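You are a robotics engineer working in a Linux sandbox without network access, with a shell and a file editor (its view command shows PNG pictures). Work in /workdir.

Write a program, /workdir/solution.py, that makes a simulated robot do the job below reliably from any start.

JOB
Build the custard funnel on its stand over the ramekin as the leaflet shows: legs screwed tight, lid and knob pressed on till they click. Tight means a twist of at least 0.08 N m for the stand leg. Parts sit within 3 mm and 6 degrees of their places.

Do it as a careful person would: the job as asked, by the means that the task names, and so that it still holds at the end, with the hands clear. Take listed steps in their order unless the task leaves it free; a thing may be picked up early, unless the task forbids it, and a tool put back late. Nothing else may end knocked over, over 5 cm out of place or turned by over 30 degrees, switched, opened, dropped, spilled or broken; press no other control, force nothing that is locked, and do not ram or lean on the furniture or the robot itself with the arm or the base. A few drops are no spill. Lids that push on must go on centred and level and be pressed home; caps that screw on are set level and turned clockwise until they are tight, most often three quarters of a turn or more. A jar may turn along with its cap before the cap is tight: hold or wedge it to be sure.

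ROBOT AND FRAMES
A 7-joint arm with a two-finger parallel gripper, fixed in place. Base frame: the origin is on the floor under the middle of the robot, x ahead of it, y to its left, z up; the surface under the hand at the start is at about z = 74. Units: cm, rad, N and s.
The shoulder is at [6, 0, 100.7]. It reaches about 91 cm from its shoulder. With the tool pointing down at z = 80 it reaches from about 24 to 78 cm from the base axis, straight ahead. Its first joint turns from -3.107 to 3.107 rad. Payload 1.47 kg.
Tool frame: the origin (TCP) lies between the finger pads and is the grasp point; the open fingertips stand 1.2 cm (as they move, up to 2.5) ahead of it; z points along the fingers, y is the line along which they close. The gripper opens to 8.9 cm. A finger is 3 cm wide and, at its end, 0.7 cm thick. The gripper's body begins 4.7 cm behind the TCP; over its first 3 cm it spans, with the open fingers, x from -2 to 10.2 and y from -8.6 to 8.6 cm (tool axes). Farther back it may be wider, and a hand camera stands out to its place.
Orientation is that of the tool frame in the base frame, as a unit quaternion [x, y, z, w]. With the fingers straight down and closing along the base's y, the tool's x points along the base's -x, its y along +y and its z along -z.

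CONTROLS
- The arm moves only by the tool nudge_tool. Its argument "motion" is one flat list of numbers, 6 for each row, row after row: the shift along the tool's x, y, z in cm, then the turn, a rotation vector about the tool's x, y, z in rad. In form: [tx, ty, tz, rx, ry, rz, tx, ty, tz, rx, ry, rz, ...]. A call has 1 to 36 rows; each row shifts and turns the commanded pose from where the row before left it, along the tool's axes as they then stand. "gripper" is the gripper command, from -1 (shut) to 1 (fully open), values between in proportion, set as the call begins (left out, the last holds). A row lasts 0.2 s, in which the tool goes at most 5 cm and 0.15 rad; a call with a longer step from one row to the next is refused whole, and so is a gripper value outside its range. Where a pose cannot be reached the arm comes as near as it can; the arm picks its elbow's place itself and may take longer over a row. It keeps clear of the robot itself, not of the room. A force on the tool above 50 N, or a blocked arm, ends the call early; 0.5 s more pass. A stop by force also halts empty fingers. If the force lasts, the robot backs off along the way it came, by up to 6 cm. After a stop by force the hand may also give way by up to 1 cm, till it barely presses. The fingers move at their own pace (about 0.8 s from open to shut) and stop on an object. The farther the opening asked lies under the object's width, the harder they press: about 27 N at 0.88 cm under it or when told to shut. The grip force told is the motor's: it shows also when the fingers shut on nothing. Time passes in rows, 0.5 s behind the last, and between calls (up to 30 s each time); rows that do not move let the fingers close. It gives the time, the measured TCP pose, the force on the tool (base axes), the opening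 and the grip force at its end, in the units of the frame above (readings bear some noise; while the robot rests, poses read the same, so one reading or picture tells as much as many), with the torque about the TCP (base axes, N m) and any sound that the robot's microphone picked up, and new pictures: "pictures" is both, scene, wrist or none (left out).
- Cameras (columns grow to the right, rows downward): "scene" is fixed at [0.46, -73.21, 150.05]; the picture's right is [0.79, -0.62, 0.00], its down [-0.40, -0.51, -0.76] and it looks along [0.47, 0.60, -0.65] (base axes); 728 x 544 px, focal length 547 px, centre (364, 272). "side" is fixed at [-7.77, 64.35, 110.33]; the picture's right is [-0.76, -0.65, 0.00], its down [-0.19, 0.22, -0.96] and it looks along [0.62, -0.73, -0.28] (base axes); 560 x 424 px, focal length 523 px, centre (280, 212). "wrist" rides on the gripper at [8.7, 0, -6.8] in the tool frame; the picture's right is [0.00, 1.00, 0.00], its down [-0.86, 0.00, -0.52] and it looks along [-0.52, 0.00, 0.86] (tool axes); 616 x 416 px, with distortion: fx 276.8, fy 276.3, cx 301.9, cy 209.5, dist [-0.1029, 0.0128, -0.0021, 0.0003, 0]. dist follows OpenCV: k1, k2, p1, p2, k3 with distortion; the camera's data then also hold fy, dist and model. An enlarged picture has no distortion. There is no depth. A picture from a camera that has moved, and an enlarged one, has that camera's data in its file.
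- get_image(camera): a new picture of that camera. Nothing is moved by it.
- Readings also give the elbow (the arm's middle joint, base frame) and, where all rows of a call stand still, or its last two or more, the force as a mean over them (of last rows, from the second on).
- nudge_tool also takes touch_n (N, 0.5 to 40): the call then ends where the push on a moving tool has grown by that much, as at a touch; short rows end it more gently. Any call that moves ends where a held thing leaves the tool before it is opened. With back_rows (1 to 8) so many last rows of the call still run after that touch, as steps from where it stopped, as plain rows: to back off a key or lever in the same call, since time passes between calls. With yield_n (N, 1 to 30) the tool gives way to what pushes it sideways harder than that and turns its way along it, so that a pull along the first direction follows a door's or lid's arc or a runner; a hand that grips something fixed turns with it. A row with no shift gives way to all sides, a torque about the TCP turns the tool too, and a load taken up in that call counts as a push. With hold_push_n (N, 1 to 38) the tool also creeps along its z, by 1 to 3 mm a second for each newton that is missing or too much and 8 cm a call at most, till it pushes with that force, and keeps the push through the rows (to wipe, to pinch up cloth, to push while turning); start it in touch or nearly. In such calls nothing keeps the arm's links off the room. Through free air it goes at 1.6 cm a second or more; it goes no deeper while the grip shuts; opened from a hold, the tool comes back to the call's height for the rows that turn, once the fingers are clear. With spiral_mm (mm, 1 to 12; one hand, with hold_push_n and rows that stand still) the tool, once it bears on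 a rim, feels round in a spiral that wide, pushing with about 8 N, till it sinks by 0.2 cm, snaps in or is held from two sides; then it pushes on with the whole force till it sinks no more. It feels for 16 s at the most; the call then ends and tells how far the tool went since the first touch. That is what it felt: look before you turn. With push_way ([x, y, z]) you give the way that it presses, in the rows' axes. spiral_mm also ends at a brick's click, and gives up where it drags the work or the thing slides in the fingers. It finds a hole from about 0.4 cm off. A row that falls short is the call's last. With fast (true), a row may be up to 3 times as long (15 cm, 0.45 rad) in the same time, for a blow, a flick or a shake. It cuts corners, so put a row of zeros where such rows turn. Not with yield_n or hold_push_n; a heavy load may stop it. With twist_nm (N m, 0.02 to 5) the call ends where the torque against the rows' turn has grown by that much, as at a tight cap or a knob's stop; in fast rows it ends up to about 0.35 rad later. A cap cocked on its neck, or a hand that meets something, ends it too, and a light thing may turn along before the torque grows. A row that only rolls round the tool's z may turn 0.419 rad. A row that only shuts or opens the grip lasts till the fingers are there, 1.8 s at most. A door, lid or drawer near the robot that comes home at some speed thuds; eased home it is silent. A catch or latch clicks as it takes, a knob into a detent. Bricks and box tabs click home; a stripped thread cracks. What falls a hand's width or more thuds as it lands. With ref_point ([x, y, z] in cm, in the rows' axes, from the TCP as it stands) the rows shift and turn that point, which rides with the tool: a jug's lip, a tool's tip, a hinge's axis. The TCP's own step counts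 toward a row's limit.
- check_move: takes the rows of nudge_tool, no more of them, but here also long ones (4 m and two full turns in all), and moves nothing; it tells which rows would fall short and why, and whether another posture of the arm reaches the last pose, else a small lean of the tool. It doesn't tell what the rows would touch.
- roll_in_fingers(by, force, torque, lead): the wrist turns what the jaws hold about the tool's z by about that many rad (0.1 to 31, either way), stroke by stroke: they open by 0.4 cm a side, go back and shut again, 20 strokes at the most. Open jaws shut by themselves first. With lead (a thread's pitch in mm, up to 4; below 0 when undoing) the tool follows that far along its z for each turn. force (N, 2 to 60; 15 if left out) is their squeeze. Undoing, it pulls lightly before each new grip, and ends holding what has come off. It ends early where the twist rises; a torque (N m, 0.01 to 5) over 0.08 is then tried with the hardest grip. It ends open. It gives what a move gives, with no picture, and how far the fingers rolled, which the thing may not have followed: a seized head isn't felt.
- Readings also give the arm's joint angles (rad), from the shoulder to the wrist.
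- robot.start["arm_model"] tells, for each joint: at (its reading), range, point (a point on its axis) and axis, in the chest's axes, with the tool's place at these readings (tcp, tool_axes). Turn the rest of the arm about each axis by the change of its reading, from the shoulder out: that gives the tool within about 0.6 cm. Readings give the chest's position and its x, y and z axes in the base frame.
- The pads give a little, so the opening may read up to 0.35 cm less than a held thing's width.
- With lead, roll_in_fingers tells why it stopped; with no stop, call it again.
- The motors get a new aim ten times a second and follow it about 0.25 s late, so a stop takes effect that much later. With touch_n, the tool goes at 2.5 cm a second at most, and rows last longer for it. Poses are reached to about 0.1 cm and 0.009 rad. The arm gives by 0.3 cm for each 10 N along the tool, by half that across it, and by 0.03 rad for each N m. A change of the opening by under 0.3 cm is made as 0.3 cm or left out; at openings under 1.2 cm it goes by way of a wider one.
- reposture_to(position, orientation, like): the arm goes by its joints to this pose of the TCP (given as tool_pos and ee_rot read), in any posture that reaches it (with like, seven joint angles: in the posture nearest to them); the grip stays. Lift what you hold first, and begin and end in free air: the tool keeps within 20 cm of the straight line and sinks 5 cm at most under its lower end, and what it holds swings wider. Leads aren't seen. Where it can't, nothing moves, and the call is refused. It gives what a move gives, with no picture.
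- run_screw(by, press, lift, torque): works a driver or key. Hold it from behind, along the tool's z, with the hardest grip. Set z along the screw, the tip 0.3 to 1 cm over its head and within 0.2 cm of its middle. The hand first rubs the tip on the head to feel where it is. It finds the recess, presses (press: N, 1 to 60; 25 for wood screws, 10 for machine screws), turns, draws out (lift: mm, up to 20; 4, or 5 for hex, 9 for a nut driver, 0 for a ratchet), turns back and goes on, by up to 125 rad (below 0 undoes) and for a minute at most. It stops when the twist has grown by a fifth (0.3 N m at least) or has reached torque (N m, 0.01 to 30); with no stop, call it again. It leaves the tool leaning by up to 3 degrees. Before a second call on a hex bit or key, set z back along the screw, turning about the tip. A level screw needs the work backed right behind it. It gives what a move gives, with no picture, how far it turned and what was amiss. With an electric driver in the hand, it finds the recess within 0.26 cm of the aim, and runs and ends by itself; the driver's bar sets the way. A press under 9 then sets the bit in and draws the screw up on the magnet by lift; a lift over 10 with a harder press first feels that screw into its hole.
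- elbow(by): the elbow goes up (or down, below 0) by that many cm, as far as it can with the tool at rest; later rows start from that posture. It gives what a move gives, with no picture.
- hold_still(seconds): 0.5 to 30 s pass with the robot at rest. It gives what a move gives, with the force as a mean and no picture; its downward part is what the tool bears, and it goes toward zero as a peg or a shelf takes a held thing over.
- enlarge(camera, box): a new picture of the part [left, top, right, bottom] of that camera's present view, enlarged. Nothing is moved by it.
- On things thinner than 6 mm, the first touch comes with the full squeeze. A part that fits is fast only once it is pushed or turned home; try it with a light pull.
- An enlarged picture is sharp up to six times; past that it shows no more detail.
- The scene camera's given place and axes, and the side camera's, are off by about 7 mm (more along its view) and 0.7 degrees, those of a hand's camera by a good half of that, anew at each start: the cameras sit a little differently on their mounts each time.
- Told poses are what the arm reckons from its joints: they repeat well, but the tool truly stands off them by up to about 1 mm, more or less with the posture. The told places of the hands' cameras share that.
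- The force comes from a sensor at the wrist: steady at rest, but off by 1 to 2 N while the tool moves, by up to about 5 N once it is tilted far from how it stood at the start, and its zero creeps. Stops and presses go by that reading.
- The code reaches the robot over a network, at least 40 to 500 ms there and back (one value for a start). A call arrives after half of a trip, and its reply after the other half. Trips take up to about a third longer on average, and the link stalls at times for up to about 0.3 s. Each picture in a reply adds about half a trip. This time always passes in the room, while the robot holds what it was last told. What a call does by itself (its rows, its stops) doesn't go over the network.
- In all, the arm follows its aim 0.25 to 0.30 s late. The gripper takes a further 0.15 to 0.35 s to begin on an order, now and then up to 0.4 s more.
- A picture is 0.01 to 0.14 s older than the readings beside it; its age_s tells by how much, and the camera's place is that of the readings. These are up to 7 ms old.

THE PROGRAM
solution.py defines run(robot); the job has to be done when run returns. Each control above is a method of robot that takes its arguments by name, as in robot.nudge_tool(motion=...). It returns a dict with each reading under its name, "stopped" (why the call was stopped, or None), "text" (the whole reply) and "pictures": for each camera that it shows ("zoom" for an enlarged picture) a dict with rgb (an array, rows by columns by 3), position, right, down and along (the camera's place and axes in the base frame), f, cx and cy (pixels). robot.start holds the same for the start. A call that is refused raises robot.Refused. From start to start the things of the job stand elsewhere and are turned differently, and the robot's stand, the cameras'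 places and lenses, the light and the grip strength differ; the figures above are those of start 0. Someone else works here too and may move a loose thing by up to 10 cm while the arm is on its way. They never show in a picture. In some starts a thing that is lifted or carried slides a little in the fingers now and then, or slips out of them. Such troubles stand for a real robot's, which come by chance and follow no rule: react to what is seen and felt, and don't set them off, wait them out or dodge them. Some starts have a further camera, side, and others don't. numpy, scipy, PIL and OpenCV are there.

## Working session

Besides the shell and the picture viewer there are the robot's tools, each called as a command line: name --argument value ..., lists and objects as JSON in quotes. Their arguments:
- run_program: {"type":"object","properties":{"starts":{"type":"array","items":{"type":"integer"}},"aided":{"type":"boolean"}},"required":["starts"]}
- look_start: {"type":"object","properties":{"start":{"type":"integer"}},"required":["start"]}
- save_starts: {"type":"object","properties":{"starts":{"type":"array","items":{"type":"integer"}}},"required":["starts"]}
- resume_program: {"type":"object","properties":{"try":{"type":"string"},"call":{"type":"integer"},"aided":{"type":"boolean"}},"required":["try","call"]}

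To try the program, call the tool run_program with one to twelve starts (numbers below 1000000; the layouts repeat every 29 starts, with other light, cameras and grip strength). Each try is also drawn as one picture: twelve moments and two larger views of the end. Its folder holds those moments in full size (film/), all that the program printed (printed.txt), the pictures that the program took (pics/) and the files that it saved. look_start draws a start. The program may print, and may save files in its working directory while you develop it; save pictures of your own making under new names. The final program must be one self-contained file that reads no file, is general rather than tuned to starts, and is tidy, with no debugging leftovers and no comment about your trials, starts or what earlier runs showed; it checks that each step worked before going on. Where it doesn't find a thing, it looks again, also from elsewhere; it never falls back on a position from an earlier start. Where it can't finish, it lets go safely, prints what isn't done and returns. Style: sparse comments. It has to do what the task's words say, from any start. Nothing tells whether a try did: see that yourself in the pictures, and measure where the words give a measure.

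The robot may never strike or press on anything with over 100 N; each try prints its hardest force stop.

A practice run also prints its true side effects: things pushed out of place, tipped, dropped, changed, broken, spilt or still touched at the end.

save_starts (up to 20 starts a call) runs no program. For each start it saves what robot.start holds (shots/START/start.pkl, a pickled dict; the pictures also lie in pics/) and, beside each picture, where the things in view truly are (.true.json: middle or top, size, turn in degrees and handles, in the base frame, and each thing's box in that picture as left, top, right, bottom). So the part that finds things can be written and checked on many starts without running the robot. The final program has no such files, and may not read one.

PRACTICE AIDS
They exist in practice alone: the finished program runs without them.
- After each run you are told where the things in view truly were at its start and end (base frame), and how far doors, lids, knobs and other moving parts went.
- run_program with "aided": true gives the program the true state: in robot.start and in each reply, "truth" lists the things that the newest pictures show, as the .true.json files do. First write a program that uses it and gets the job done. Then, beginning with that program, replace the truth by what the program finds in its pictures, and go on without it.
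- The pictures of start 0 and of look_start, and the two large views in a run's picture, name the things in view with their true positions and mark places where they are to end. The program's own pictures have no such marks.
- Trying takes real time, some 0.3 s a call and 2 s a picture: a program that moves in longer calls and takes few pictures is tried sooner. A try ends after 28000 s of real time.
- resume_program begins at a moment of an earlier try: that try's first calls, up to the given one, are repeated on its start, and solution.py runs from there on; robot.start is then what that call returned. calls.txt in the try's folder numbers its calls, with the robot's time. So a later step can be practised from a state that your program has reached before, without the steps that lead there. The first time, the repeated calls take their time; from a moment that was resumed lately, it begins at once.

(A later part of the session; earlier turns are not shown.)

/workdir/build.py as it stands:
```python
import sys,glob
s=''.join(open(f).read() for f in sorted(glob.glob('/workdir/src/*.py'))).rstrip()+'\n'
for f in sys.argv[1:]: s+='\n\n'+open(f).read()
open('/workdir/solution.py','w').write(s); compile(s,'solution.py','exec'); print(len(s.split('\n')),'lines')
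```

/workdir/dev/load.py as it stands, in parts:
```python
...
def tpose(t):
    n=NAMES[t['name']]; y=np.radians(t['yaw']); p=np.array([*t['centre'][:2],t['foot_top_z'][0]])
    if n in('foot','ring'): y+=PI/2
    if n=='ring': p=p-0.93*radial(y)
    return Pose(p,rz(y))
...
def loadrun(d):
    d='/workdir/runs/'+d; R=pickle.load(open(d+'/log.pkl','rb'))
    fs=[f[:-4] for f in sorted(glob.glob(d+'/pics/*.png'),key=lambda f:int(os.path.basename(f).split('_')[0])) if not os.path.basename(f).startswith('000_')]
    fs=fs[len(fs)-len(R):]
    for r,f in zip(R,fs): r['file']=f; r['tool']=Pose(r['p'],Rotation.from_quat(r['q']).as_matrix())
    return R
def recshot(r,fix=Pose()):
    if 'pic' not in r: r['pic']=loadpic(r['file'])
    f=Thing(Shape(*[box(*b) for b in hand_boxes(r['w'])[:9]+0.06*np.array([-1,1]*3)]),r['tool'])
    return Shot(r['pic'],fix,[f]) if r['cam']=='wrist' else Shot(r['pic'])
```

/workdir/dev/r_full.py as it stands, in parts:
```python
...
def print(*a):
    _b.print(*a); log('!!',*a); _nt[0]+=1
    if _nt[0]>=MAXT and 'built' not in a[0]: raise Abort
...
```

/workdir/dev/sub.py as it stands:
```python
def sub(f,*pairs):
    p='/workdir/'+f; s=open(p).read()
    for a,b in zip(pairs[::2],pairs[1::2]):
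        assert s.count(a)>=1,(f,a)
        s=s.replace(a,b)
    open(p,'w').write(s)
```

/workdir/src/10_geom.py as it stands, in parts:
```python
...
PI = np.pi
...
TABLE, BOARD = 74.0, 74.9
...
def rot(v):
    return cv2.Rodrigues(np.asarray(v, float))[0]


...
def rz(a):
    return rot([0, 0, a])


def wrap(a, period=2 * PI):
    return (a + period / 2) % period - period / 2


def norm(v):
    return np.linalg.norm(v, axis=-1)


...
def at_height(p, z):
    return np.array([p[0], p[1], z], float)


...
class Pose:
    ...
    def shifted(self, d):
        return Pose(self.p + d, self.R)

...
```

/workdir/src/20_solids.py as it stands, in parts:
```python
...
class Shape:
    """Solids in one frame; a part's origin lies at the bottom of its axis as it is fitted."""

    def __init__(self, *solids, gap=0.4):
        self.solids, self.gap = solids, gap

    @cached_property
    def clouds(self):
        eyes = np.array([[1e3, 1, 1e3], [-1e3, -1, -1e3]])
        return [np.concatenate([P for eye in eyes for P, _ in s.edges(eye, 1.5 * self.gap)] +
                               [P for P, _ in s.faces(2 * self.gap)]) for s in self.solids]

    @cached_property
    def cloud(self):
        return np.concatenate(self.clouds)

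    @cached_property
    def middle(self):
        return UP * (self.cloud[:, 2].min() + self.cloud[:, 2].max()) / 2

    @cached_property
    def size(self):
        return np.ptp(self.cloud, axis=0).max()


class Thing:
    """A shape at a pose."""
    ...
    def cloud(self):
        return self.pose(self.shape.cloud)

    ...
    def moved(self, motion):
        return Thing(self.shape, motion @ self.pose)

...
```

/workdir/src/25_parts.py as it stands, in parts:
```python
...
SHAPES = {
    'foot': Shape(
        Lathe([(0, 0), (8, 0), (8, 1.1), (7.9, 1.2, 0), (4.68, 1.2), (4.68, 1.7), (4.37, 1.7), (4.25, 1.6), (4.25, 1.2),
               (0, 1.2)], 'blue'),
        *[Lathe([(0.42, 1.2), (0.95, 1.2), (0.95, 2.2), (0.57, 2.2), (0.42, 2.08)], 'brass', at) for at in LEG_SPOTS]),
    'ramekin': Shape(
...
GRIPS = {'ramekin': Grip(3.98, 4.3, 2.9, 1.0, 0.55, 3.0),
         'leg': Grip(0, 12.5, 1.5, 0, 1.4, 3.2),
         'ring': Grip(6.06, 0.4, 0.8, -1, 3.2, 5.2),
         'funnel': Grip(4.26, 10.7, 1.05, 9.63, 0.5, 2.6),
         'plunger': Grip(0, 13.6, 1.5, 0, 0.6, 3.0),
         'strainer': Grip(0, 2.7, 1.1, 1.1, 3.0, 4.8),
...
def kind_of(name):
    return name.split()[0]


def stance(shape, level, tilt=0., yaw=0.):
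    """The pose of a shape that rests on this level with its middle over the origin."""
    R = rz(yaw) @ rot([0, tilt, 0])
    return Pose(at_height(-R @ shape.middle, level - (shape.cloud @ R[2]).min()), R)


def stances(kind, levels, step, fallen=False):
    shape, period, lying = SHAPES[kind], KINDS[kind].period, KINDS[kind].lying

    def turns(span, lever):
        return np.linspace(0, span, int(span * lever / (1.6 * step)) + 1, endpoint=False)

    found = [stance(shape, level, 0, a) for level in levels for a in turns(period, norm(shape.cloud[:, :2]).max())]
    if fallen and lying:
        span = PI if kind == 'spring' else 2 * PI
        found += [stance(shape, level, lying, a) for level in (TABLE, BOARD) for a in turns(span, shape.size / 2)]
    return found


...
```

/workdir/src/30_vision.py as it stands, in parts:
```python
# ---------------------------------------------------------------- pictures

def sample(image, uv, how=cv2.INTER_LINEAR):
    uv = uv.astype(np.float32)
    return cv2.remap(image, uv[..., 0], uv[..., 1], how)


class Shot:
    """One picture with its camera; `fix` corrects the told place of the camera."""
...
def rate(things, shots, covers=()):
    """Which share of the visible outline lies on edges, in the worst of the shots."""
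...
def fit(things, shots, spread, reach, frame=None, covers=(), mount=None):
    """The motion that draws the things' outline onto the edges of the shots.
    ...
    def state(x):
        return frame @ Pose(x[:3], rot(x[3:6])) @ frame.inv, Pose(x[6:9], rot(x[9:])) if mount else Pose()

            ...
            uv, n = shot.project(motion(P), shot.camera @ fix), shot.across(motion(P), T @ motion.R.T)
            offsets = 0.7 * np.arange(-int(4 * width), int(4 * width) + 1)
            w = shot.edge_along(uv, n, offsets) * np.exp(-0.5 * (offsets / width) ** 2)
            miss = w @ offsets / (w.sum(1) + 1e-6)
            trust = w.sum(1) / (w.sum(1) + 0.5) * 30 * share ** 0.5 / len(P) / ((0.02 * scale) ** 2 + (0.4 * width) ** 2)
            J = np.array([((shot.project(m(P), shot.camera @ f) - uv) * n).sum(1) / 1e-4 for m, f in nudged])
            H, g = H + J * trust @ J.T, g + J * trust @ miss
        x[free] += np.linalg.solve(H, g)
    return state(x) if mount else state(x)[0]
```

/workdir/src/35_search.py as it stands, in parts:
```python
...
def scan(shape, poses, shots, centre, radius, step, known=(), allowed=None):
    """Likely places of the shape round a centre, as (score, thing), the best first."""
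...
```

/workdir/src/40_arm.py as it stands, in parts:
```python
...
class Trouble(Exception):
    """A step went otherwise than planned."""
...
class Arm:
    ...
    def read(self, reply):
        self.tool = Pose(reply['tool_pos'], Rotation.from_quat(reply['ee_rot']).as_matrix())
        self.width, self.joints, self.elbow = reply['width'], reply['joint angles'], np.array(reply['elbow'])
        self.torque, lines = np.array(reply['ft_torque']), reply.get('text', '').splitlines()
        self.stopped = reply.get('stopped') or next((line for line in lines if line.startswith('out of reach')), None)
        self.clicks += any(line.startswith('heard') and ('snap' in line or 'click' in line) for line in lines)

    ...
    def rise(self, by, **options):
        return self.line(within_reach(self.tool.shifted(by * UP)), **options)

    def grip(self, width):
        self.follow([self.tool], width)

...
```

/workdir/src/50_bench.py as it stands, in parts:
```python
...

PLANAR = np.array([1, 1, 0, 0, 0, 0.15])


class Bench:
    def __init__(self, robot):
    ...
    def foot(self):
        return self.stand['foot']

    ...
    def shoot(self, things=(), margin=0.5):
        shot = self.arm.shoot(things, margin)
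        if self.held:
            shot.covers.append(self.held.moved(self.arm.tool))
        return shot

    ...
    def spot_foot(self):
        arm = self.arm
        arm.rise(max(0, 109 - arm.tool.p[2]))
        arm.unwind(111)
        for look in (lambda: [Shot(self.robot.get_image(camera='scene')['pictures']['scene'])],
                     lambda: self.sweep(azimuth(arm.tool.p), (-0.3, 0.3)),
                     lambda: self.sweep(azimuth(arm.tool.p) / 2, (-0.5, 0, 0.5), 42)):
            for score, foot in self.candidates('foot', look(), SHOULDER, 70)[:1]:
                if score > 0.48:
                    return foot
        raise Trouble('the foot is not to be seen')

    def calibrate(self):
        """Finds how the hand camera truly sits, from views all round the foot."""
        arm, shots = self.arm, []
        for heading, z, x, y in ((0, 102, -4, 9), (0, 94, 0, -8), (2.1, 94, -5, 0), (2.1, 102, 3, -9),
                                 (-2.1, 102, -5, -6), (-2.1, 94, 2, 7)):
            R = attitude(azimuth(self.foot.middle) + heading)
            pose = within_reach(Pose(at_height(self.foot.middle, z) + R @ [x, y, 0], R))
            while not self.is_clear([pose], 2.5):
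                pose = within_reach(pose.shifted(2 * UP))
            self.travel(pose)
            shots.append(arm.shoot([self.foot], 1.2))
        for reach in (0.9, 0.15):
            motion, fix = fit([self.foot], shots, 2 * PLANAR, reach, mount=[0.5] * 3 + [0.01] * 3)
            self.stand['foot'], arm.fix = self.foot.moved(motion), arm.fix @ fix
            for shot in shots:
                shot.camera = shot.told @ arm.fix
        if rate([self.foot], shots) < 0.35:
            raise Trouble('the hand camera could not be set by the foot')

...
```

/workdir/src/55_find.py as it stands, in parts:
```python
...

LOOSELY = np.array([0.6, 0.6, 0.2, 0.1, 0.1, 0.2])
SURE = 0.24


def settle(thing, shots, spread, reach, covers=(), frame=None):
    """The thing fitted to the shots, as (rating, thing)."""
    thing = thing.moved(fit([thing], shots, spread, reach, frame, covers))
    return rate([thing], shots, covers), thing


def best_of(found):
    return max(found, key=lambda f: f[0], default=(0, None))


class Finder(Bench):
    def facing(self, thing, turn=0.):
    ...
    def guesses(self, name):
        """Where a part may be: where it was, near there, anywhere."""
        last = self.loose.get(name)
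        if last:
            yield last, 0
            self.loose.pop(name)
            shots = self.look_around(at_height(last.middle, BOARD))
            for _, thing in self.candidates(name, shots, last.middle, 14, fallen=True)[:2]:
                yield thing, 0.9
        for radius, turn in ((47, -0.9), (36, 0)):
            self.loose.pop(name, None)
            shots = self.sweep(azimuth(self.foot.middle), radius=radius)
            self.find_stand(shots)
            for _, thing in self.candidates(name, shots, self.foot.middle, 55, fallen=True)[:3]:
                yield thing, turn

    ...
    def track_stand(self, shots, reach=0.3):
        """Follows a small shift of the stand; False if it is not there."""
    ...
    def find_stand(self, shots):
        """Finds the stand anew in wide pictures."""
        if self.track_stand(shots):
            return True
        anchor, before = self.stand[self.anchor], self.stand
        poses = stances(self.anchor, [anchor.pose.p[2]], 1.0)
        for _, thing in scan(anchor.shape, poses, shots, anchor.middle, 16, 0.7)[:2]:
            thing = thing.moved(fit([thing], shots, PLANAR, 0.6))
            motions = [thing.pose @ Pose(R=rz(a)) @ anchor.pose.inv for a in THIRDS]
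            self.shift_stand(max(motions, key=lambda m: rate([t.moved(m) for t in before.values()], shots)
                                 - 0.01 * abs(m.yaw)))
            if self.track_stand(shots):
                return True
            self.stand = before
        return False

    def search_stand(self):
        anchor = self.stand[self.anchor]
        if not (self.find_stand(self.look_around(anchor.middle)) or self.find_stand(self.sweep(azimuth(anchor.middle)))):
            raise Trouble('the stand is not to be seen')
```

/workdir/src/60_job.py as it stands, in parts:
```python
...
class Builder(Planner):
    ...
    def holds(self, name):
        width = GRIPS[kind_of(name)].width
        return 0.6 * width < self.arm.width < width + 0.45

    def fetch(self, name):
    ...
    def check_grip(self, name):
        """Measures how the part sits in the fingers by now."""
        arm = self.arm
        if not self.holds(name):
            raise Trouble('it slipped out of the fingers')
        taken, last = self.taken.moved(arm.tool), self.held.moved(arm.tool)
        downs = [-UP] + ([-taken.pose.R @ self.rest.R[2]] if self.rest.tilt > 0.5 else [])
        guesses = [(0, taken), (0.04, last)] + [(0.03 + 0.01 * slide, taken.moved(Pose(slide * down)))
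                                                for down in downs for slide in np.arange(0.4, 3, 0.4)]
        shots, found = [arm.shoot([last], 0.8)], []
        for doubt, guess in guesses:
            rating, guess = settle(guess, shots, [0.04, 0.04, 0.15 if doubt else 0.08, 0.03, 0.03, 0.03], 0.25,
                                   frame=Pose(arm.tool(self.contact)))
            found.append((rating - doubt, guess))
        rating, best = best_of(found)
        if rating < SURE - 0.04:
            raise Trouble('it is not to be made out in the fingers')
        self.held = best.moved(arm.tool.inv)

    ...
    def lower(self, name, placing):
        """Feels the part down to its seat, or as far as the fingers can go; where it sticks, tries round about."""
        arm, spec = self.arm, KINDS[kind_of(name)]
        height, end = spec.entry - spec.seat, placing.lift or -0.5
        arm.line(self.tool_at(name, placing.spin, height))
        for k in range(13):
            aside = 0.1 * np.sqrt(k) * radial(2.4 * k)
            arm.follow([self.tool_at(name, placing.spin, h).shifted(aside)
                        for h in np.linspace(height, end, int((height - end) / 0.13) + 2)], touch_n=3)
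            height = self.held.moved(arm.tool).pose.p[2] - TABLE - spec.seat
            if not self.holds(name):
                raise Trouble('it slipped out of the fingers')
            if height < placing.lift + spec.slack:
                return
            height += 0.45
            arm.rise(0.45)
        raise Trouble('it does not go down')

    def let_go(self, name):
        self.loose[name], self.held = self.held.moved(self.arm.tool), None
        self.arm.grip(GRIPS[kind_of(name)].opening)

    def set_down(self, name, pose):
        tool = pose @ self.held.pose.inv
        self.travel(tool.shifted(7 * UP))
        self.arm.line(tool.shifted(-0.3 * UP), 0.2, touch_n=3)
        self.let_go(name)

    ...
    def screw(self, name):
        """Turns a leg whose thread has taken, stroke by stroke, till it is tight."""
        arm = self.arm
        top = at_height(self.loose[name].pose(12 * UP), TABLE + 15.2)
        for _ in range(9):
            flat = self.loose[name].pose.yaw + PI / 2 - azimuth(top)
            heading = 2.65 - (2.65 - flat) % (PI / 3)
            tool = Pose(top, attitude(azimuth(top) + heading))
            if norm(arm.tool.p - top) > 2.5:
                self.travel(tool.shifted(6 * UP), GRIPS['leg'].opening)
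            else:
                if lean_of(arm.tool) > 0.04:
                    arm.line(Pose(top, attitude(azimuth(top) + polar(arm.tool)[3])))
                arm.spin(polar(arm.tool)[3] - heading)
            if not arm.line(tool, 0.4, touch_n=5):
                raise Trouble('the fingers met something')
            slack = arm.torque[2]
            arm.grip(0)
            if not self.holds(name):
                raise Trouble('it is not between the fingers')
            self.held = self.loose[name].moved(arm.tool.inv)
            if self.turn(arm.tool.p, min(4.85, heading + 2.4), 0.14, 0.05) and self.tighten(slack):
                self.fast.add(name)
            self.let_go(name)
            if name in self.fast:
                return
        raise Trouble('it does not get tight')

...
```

View /workdir/pics/m.png

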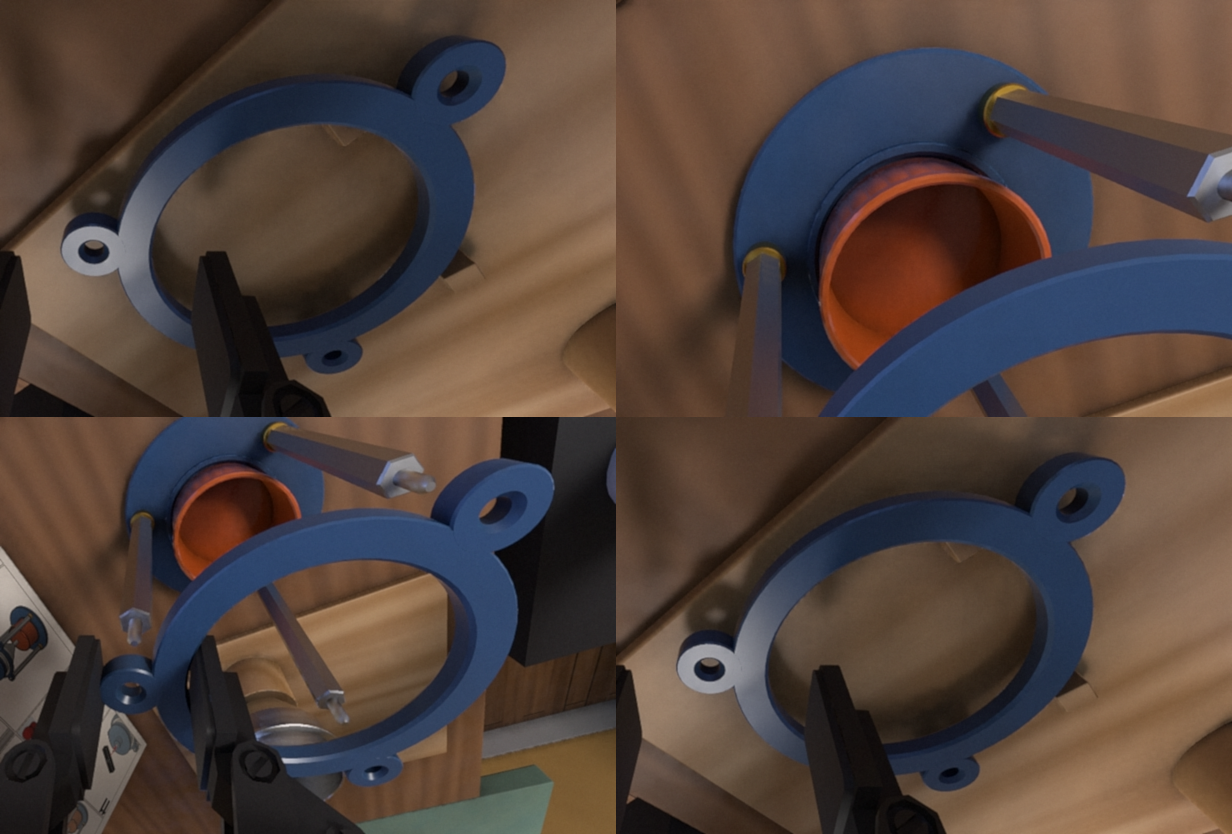

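```bash
cd /workdir && python3 - <<'EOF'
exec(open('dev/sub.py').read())
sub('src/20_solids.py',
"""    @cached_property
    def size(self):
        return np.ptp(self.cloud, axis=0).max()
""","""    @cached_property
    def size(self):
        return np.ptp(self.cloud, axis=0).max()

    @cached_property
    def radius(self):
        return norm(self.cloud[:, :2]).max()
""")
sub('src/25_parts.py',"for a in turns(period, norm(shape.cloud[:, :2]).max())]","for a in turns(period, shape.radius)]")
sub('src/55_find.py',
"""LOOSELY = np.array([0.6, 0.6, 0.2, 0.1, 0.1, 0.2])
SURE = 0.24


def settle(thing, shots, spread, reach, covers=(), frame=None):
    \"\"\"The thing fitted to the shots, as (rating, thing).\"\"\"
    thing = thing.moved(fit([thing], shots, spread, reach, frame, covers))
    return rate([thing], shots, covers), thing


def best_of(found):
    return max(found, key=lambda f: f[0], default=(0, None))


class""","class",
"""        if self.track_stand(shots):
            return True
        anchor, before = self.stand[self.anchor], self.stand
        poses = stances(self.anchor, [anchor.pose.p[2]], 1.0)
        for _, thing in scan(anchor.shape, poses, shots, anchor.middle, 16, 0.7)[:2]:
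            thing = thing.moved(fit([thing], shots, PLANAR, 0.6))
""",
"""        anchor, before = self.stand[self.anchor], self.stand
        poses = stances(self.anchor, [anchor.pose.p[2]], 1.0)
        for _, thing in scan(anchor.shape, poses, shots, anchor.middle, 16, 0.7)[:2] + [(0, anchor)]:
            thing = best_turn(thing, shots)
""",
"""            self.find_stand(shots)
            for _, thing""","""            if not self.track_stand(shots):
                self.find_stand(shots)
            for _, thing""")
sub('src/30_vision.py',
"""    return state(x) if mount else state(x)[0]
""","""    return state(x) if mount else state(x)[0]


def settle(thing, shots, spread, reach, covers=(), frame=None):
    \"\"\"The thing fitted to the shots, as (rating, thing).\"\"\"
    thing = thing.moved(fit([thing], shots, spread, reach, frame, covers))
    return rate([thing], shots, covers), thing


def best_of(found):
    return max(found, key=lambda f: f[0], default=(0, None))


def best_turn(thing, shots):
    \"\"\"The foot or the ring fitted to the shots, whichever way its sockets point.\"\"\"
    thing = settle(thing, shots, PLANAR, 0.7)[1]
    sockets = Shape(*thing.shape.solids[1:])
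    turned = (Thing(sockets, thing.pose @ Pose(R=rz(a))) for a in np.arange(-PI / 3, PI / 3, 0.11))
    pose = best_of(settle(t, shots, [0.03, 0.03, 0, 0, 0, 0.1], 0.4) for t in turned)[1].pose
    return settle(Thing(thing.shape, pose), shots, PLANAR, 0.2)[1]
""",
"""# ---------------------------------------------------------------- pictures

""","""# ---------------------------------------------------------------- pictures

PLANAR = np.array([1, 1, 0, 0, 0, 0.15])
LOOSELY = np.array([0.6, 0.6, 0.2, 0.1, 0.1, 0.2])
SURE = 0.24


""")
sub('src/50_bench.py',"""PLANAR = np.array([1, 1, 0, 0, 0, 0.15])


""","",
"""        for reach in (0.9, 0.15):
            motion, fix = fit([self.foot], shots, 2 * PLANAR, reach, mount=[0.5] * 3 + [0.01] * 3)
            self.stand['foot'], arm.fix = self.foot.moved(motion), arm.fix @ fix
            for shot in shots:
                shot.camera = shot.told @ arm.fix
""","""        for reach in (0.9, 0.3, 0.15):
            motion, fix = fit([self.foot], shots, 2 * PLANAR, reach, mount=[0.5] * 3 + [0.01] * 3)
            self.stand['foot'], arm.fix = self.foot.moved(motion), arm.fix @ fix
            for shot in shots:
                shot.camera = shot.told @ arm.fix
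            if reach > 0.5:
                self.stand['foot'] = best_turn(self.foot, shots[::2])
""")
sub('src/60_job.py',
"""        shots, found = [arm.shoot([last], 0.8)], []
        for doubt, guess in guesses:
            rating, guess = settle(guess, shots, [0.04, 0.04, 0.15 if doubt else 0.08, 0.03, 0.03, 0.03], 0.25,
                                   frame=Pose(arm.tool(self.contact)))
""","""        shots, found, play = [arm.shoot([last], 0.8)], [], max(0.04, 0.004 * last.shape.radius ** 2)
        for doubt, guess in guesses:
            rating, guess = settle(guess, shots, [play, play, 0.15 if doubt else 0.08, 0.03, 0.03, 0.08],
                                   0.2 + play, frame=Pose(arm.tool(self.contact)))
""",
"""            if height < placing.lift + spec.slack:
                return
""","""            if kind_of(name) == 'leg' and height < 0.05:
                raise Trouble('it missed its socket')
            if height < placing.lift + spec.slack:
                return
""",
"""        arm = self.arm
        if self.held and not self.holds(name):
            self.let_go(name)
            last = self.loose[name]
            self.loose[name] = Thing(last.shape, stance(last.shape, BOARD).shifted(at_height(last.middle, 0)))
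        if not self.held and arm.width < GRIPS[kind_of(name)].opening - 0.3:
            arm.grip(GRIPS[kind_of(name)].opening)
        arm.rise(np.clip(108 - arm.tool.p[2], 0, 9), stride=1.5)
""","""        arm = self.arm
        if not self.held and arm.width < GRIPS[kind_of(name)].opening - 0.3:
            arm.grip(GRIPS[kind_of(name)].opening)
        arm.rise(np.clip(108 - arm.tool.p[2], 0, 9), stride=1.5)
        if self.held and not self.holds(name):
            self.let_go(name)
            last = self.loose[name]
            self.loose[name] = Thing(last.shape, stance(last.shape, BOARD).shifted(at_height(last.middle, 0)))
""",
"""        for _ in range(9):
            try:
                if not placed:
                    if self.held and tries % 4 == 3:
                        self.set_down(name, self.rest)
                        self.arm.rise(5)
                    if not self.held:
                        self.fetch(name)
""","""        for _ in range(10):
            try:
                if not placed:
                    if self.held and tries == 3:
                        self.set_down(name, self.rest)
                        self.arm.rise(5)
                        self.search_stand()
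                    if not self.held:
                        tries = 0
                        self.fetch(name)
""")
EOF
grep -h -A1 "touch_n': 3" runs/022_start{30,62,64,68,69}/out.txt | grep -B1 "lower leg" | grep -o "\] F\|\[ *[-0-9. ]*\] F" | awk '{print $(NF-1)}' | tr '\n' ' '; grep -h -B12 "lower leg" runs/022_start{30,62}/out.txt | grep -E "touch_n': [35]" | cut -c1-70
cat > dev/t_cal.py <<'EOF'
exec(open('/workdir/dev/load.py').read())
import time
for run in sys.argv[1:]:
    R=loadrun(run); S=pickle.load(open(f'/workdir/runs/{run}/states.pkl','rb')); d=S['ramekin']
    fix=Pose(d['fix'][0],rot(d['fix'][1])); f=d['stand']['foot']; foot=Thing(SHAPES['foot'],Pose(f[0],rot(f[1])))
    for tag in ('calibrate','sweep'):
        rs=[r for r in R if r['tag'].startswith(tag)][:6 if tag=='calibrate' else 4]; shots=[recshot(r,fix) for r in rs]
        t=[t for t in rs[1]['truth']+rs[2]['truth'] if t['name']=='stand foot'][0]; t0=time.time()
        out=[np.degrees(wrap(best_turn(Thing(foot.shape,foot.pose@Pose(R=rz(a))),shots[::2] if tag=='calibrate' else shots).pose.yaw-tpose(t).yaw,2*PI/3)) for a in (0,0.5,1)]
        print(run,tag,np.degrees(wrap(foot.pose.yaw-tpose(t).yaw,2*PI/3)).round(1),np.round(out,1),'%.1fs'%((time.time()-t0)/3))
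EOF
python3 dev/t_cal.py 022_start{65,30,62,64,68,69}
```

```text
89.54] 89.68] 89.97] 89.55] ] 90.82] ] 89.86] 89.55] 89.54] ] 89.55] 90.55] 89.64] 89.54]   #64 t146.1 n14 {'touch_n': 5} [36.1  44.93 91.51] F [ 0.1  0.3 -0.5]
  #68 t150.9 n18 {'touch_n': 3} [36.18 44.93 89.54] F [0.3 0.3 0.2] Mz
  #118 t282.1 n35 {'touch_n': 5} [31.56 34.1  91.9 ] F [ 0.1  0.2 -0.7
  #122 t286.8 n18 {'touch_n': 3} [31.71 34.27 89.68] F [0.5 0.1 0.2] M
  #179 t436.7 n35 {'touch_n': 5} [43.09 36.09 92.12] F [ 0.4  0.3 -0.6
  #183 t441.4 n18 {'touch_n': 3} [43.15 36.17 89.97] F [0.6 0.4 0.2] M
  #63 t133.0 n14 {'touch_n': 5} [ 39.48 -14.34  91.42] F [-0.2  0.3 -0
  #67 t137.3 n18 {'touch_n': 3} [ 39.45 -14.29  89.55] F [0.8 2.9 0.7]
  #117 t267.2 n35 {'touch_n': 5} [ 28.03 -16.28  91.38] F [ 0.3  0.  -
  #121 t271.3 n18 {'touch_n': 3} [ 28.08 -16.2   89.5 ] F [-0.5  0.4 -
  #170 t400.1 n33 {'touch_n': 5} [ 35.43 -24.89  92.74] F [ 0.2 -0.1 -
  #174 t404.5 n18 {'touch_n': 3} [ 35.3  -24.87  90.82] F [ 0.8 -0.6  
022_start65 calibrate 52.6 [-0.4 -0.5 -0.5] 1.1s
022_start65 sweep 52.6 [-0.7 -0.7 -0.7] 1.2s
022_start30 calibrate -0.4 [-0.4 -0.4 -0.4] 1.1s
022_start30 sweep -0.4 [-0.7 -0.7 -0.7] 1.2s
022_start62 calibrate -0.2 [-0.2 -0.2 -0.2] 1.0s
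022_start62 sweep -0.2 [0.  0.6 0.8] 1.1s
022_start64 calibrate -0.4 [-0.4 -0.4 -0.4] 1.1s
022_start64 sweep -0.4 [0. 0. 0.] 1.3s
022_start68 calibrate -0.2 [-0.2 -0.2 -0.2] 1.1s
022_start68 sweep -0.2 [-0.4 -0.4 -0.4] 1.3s
022_start69 calibrate 0.1 [0.1 0.1 0.1] 1.1s
022_start69 sweep 0.1 [ 0.  0. -0.] 1.1s
```

```bash
cd /workdir && sed -i "s/== 'leg' and height < 0.05/== 'leg' and height < 0.15/" src/60_job.py && python3 build.py dev/hook.py dev/r_full.py && python3 -m pyflakes solution.py 2>&1 | head
```

```text
1670 lines
python3.13: No module named pyflakes
```

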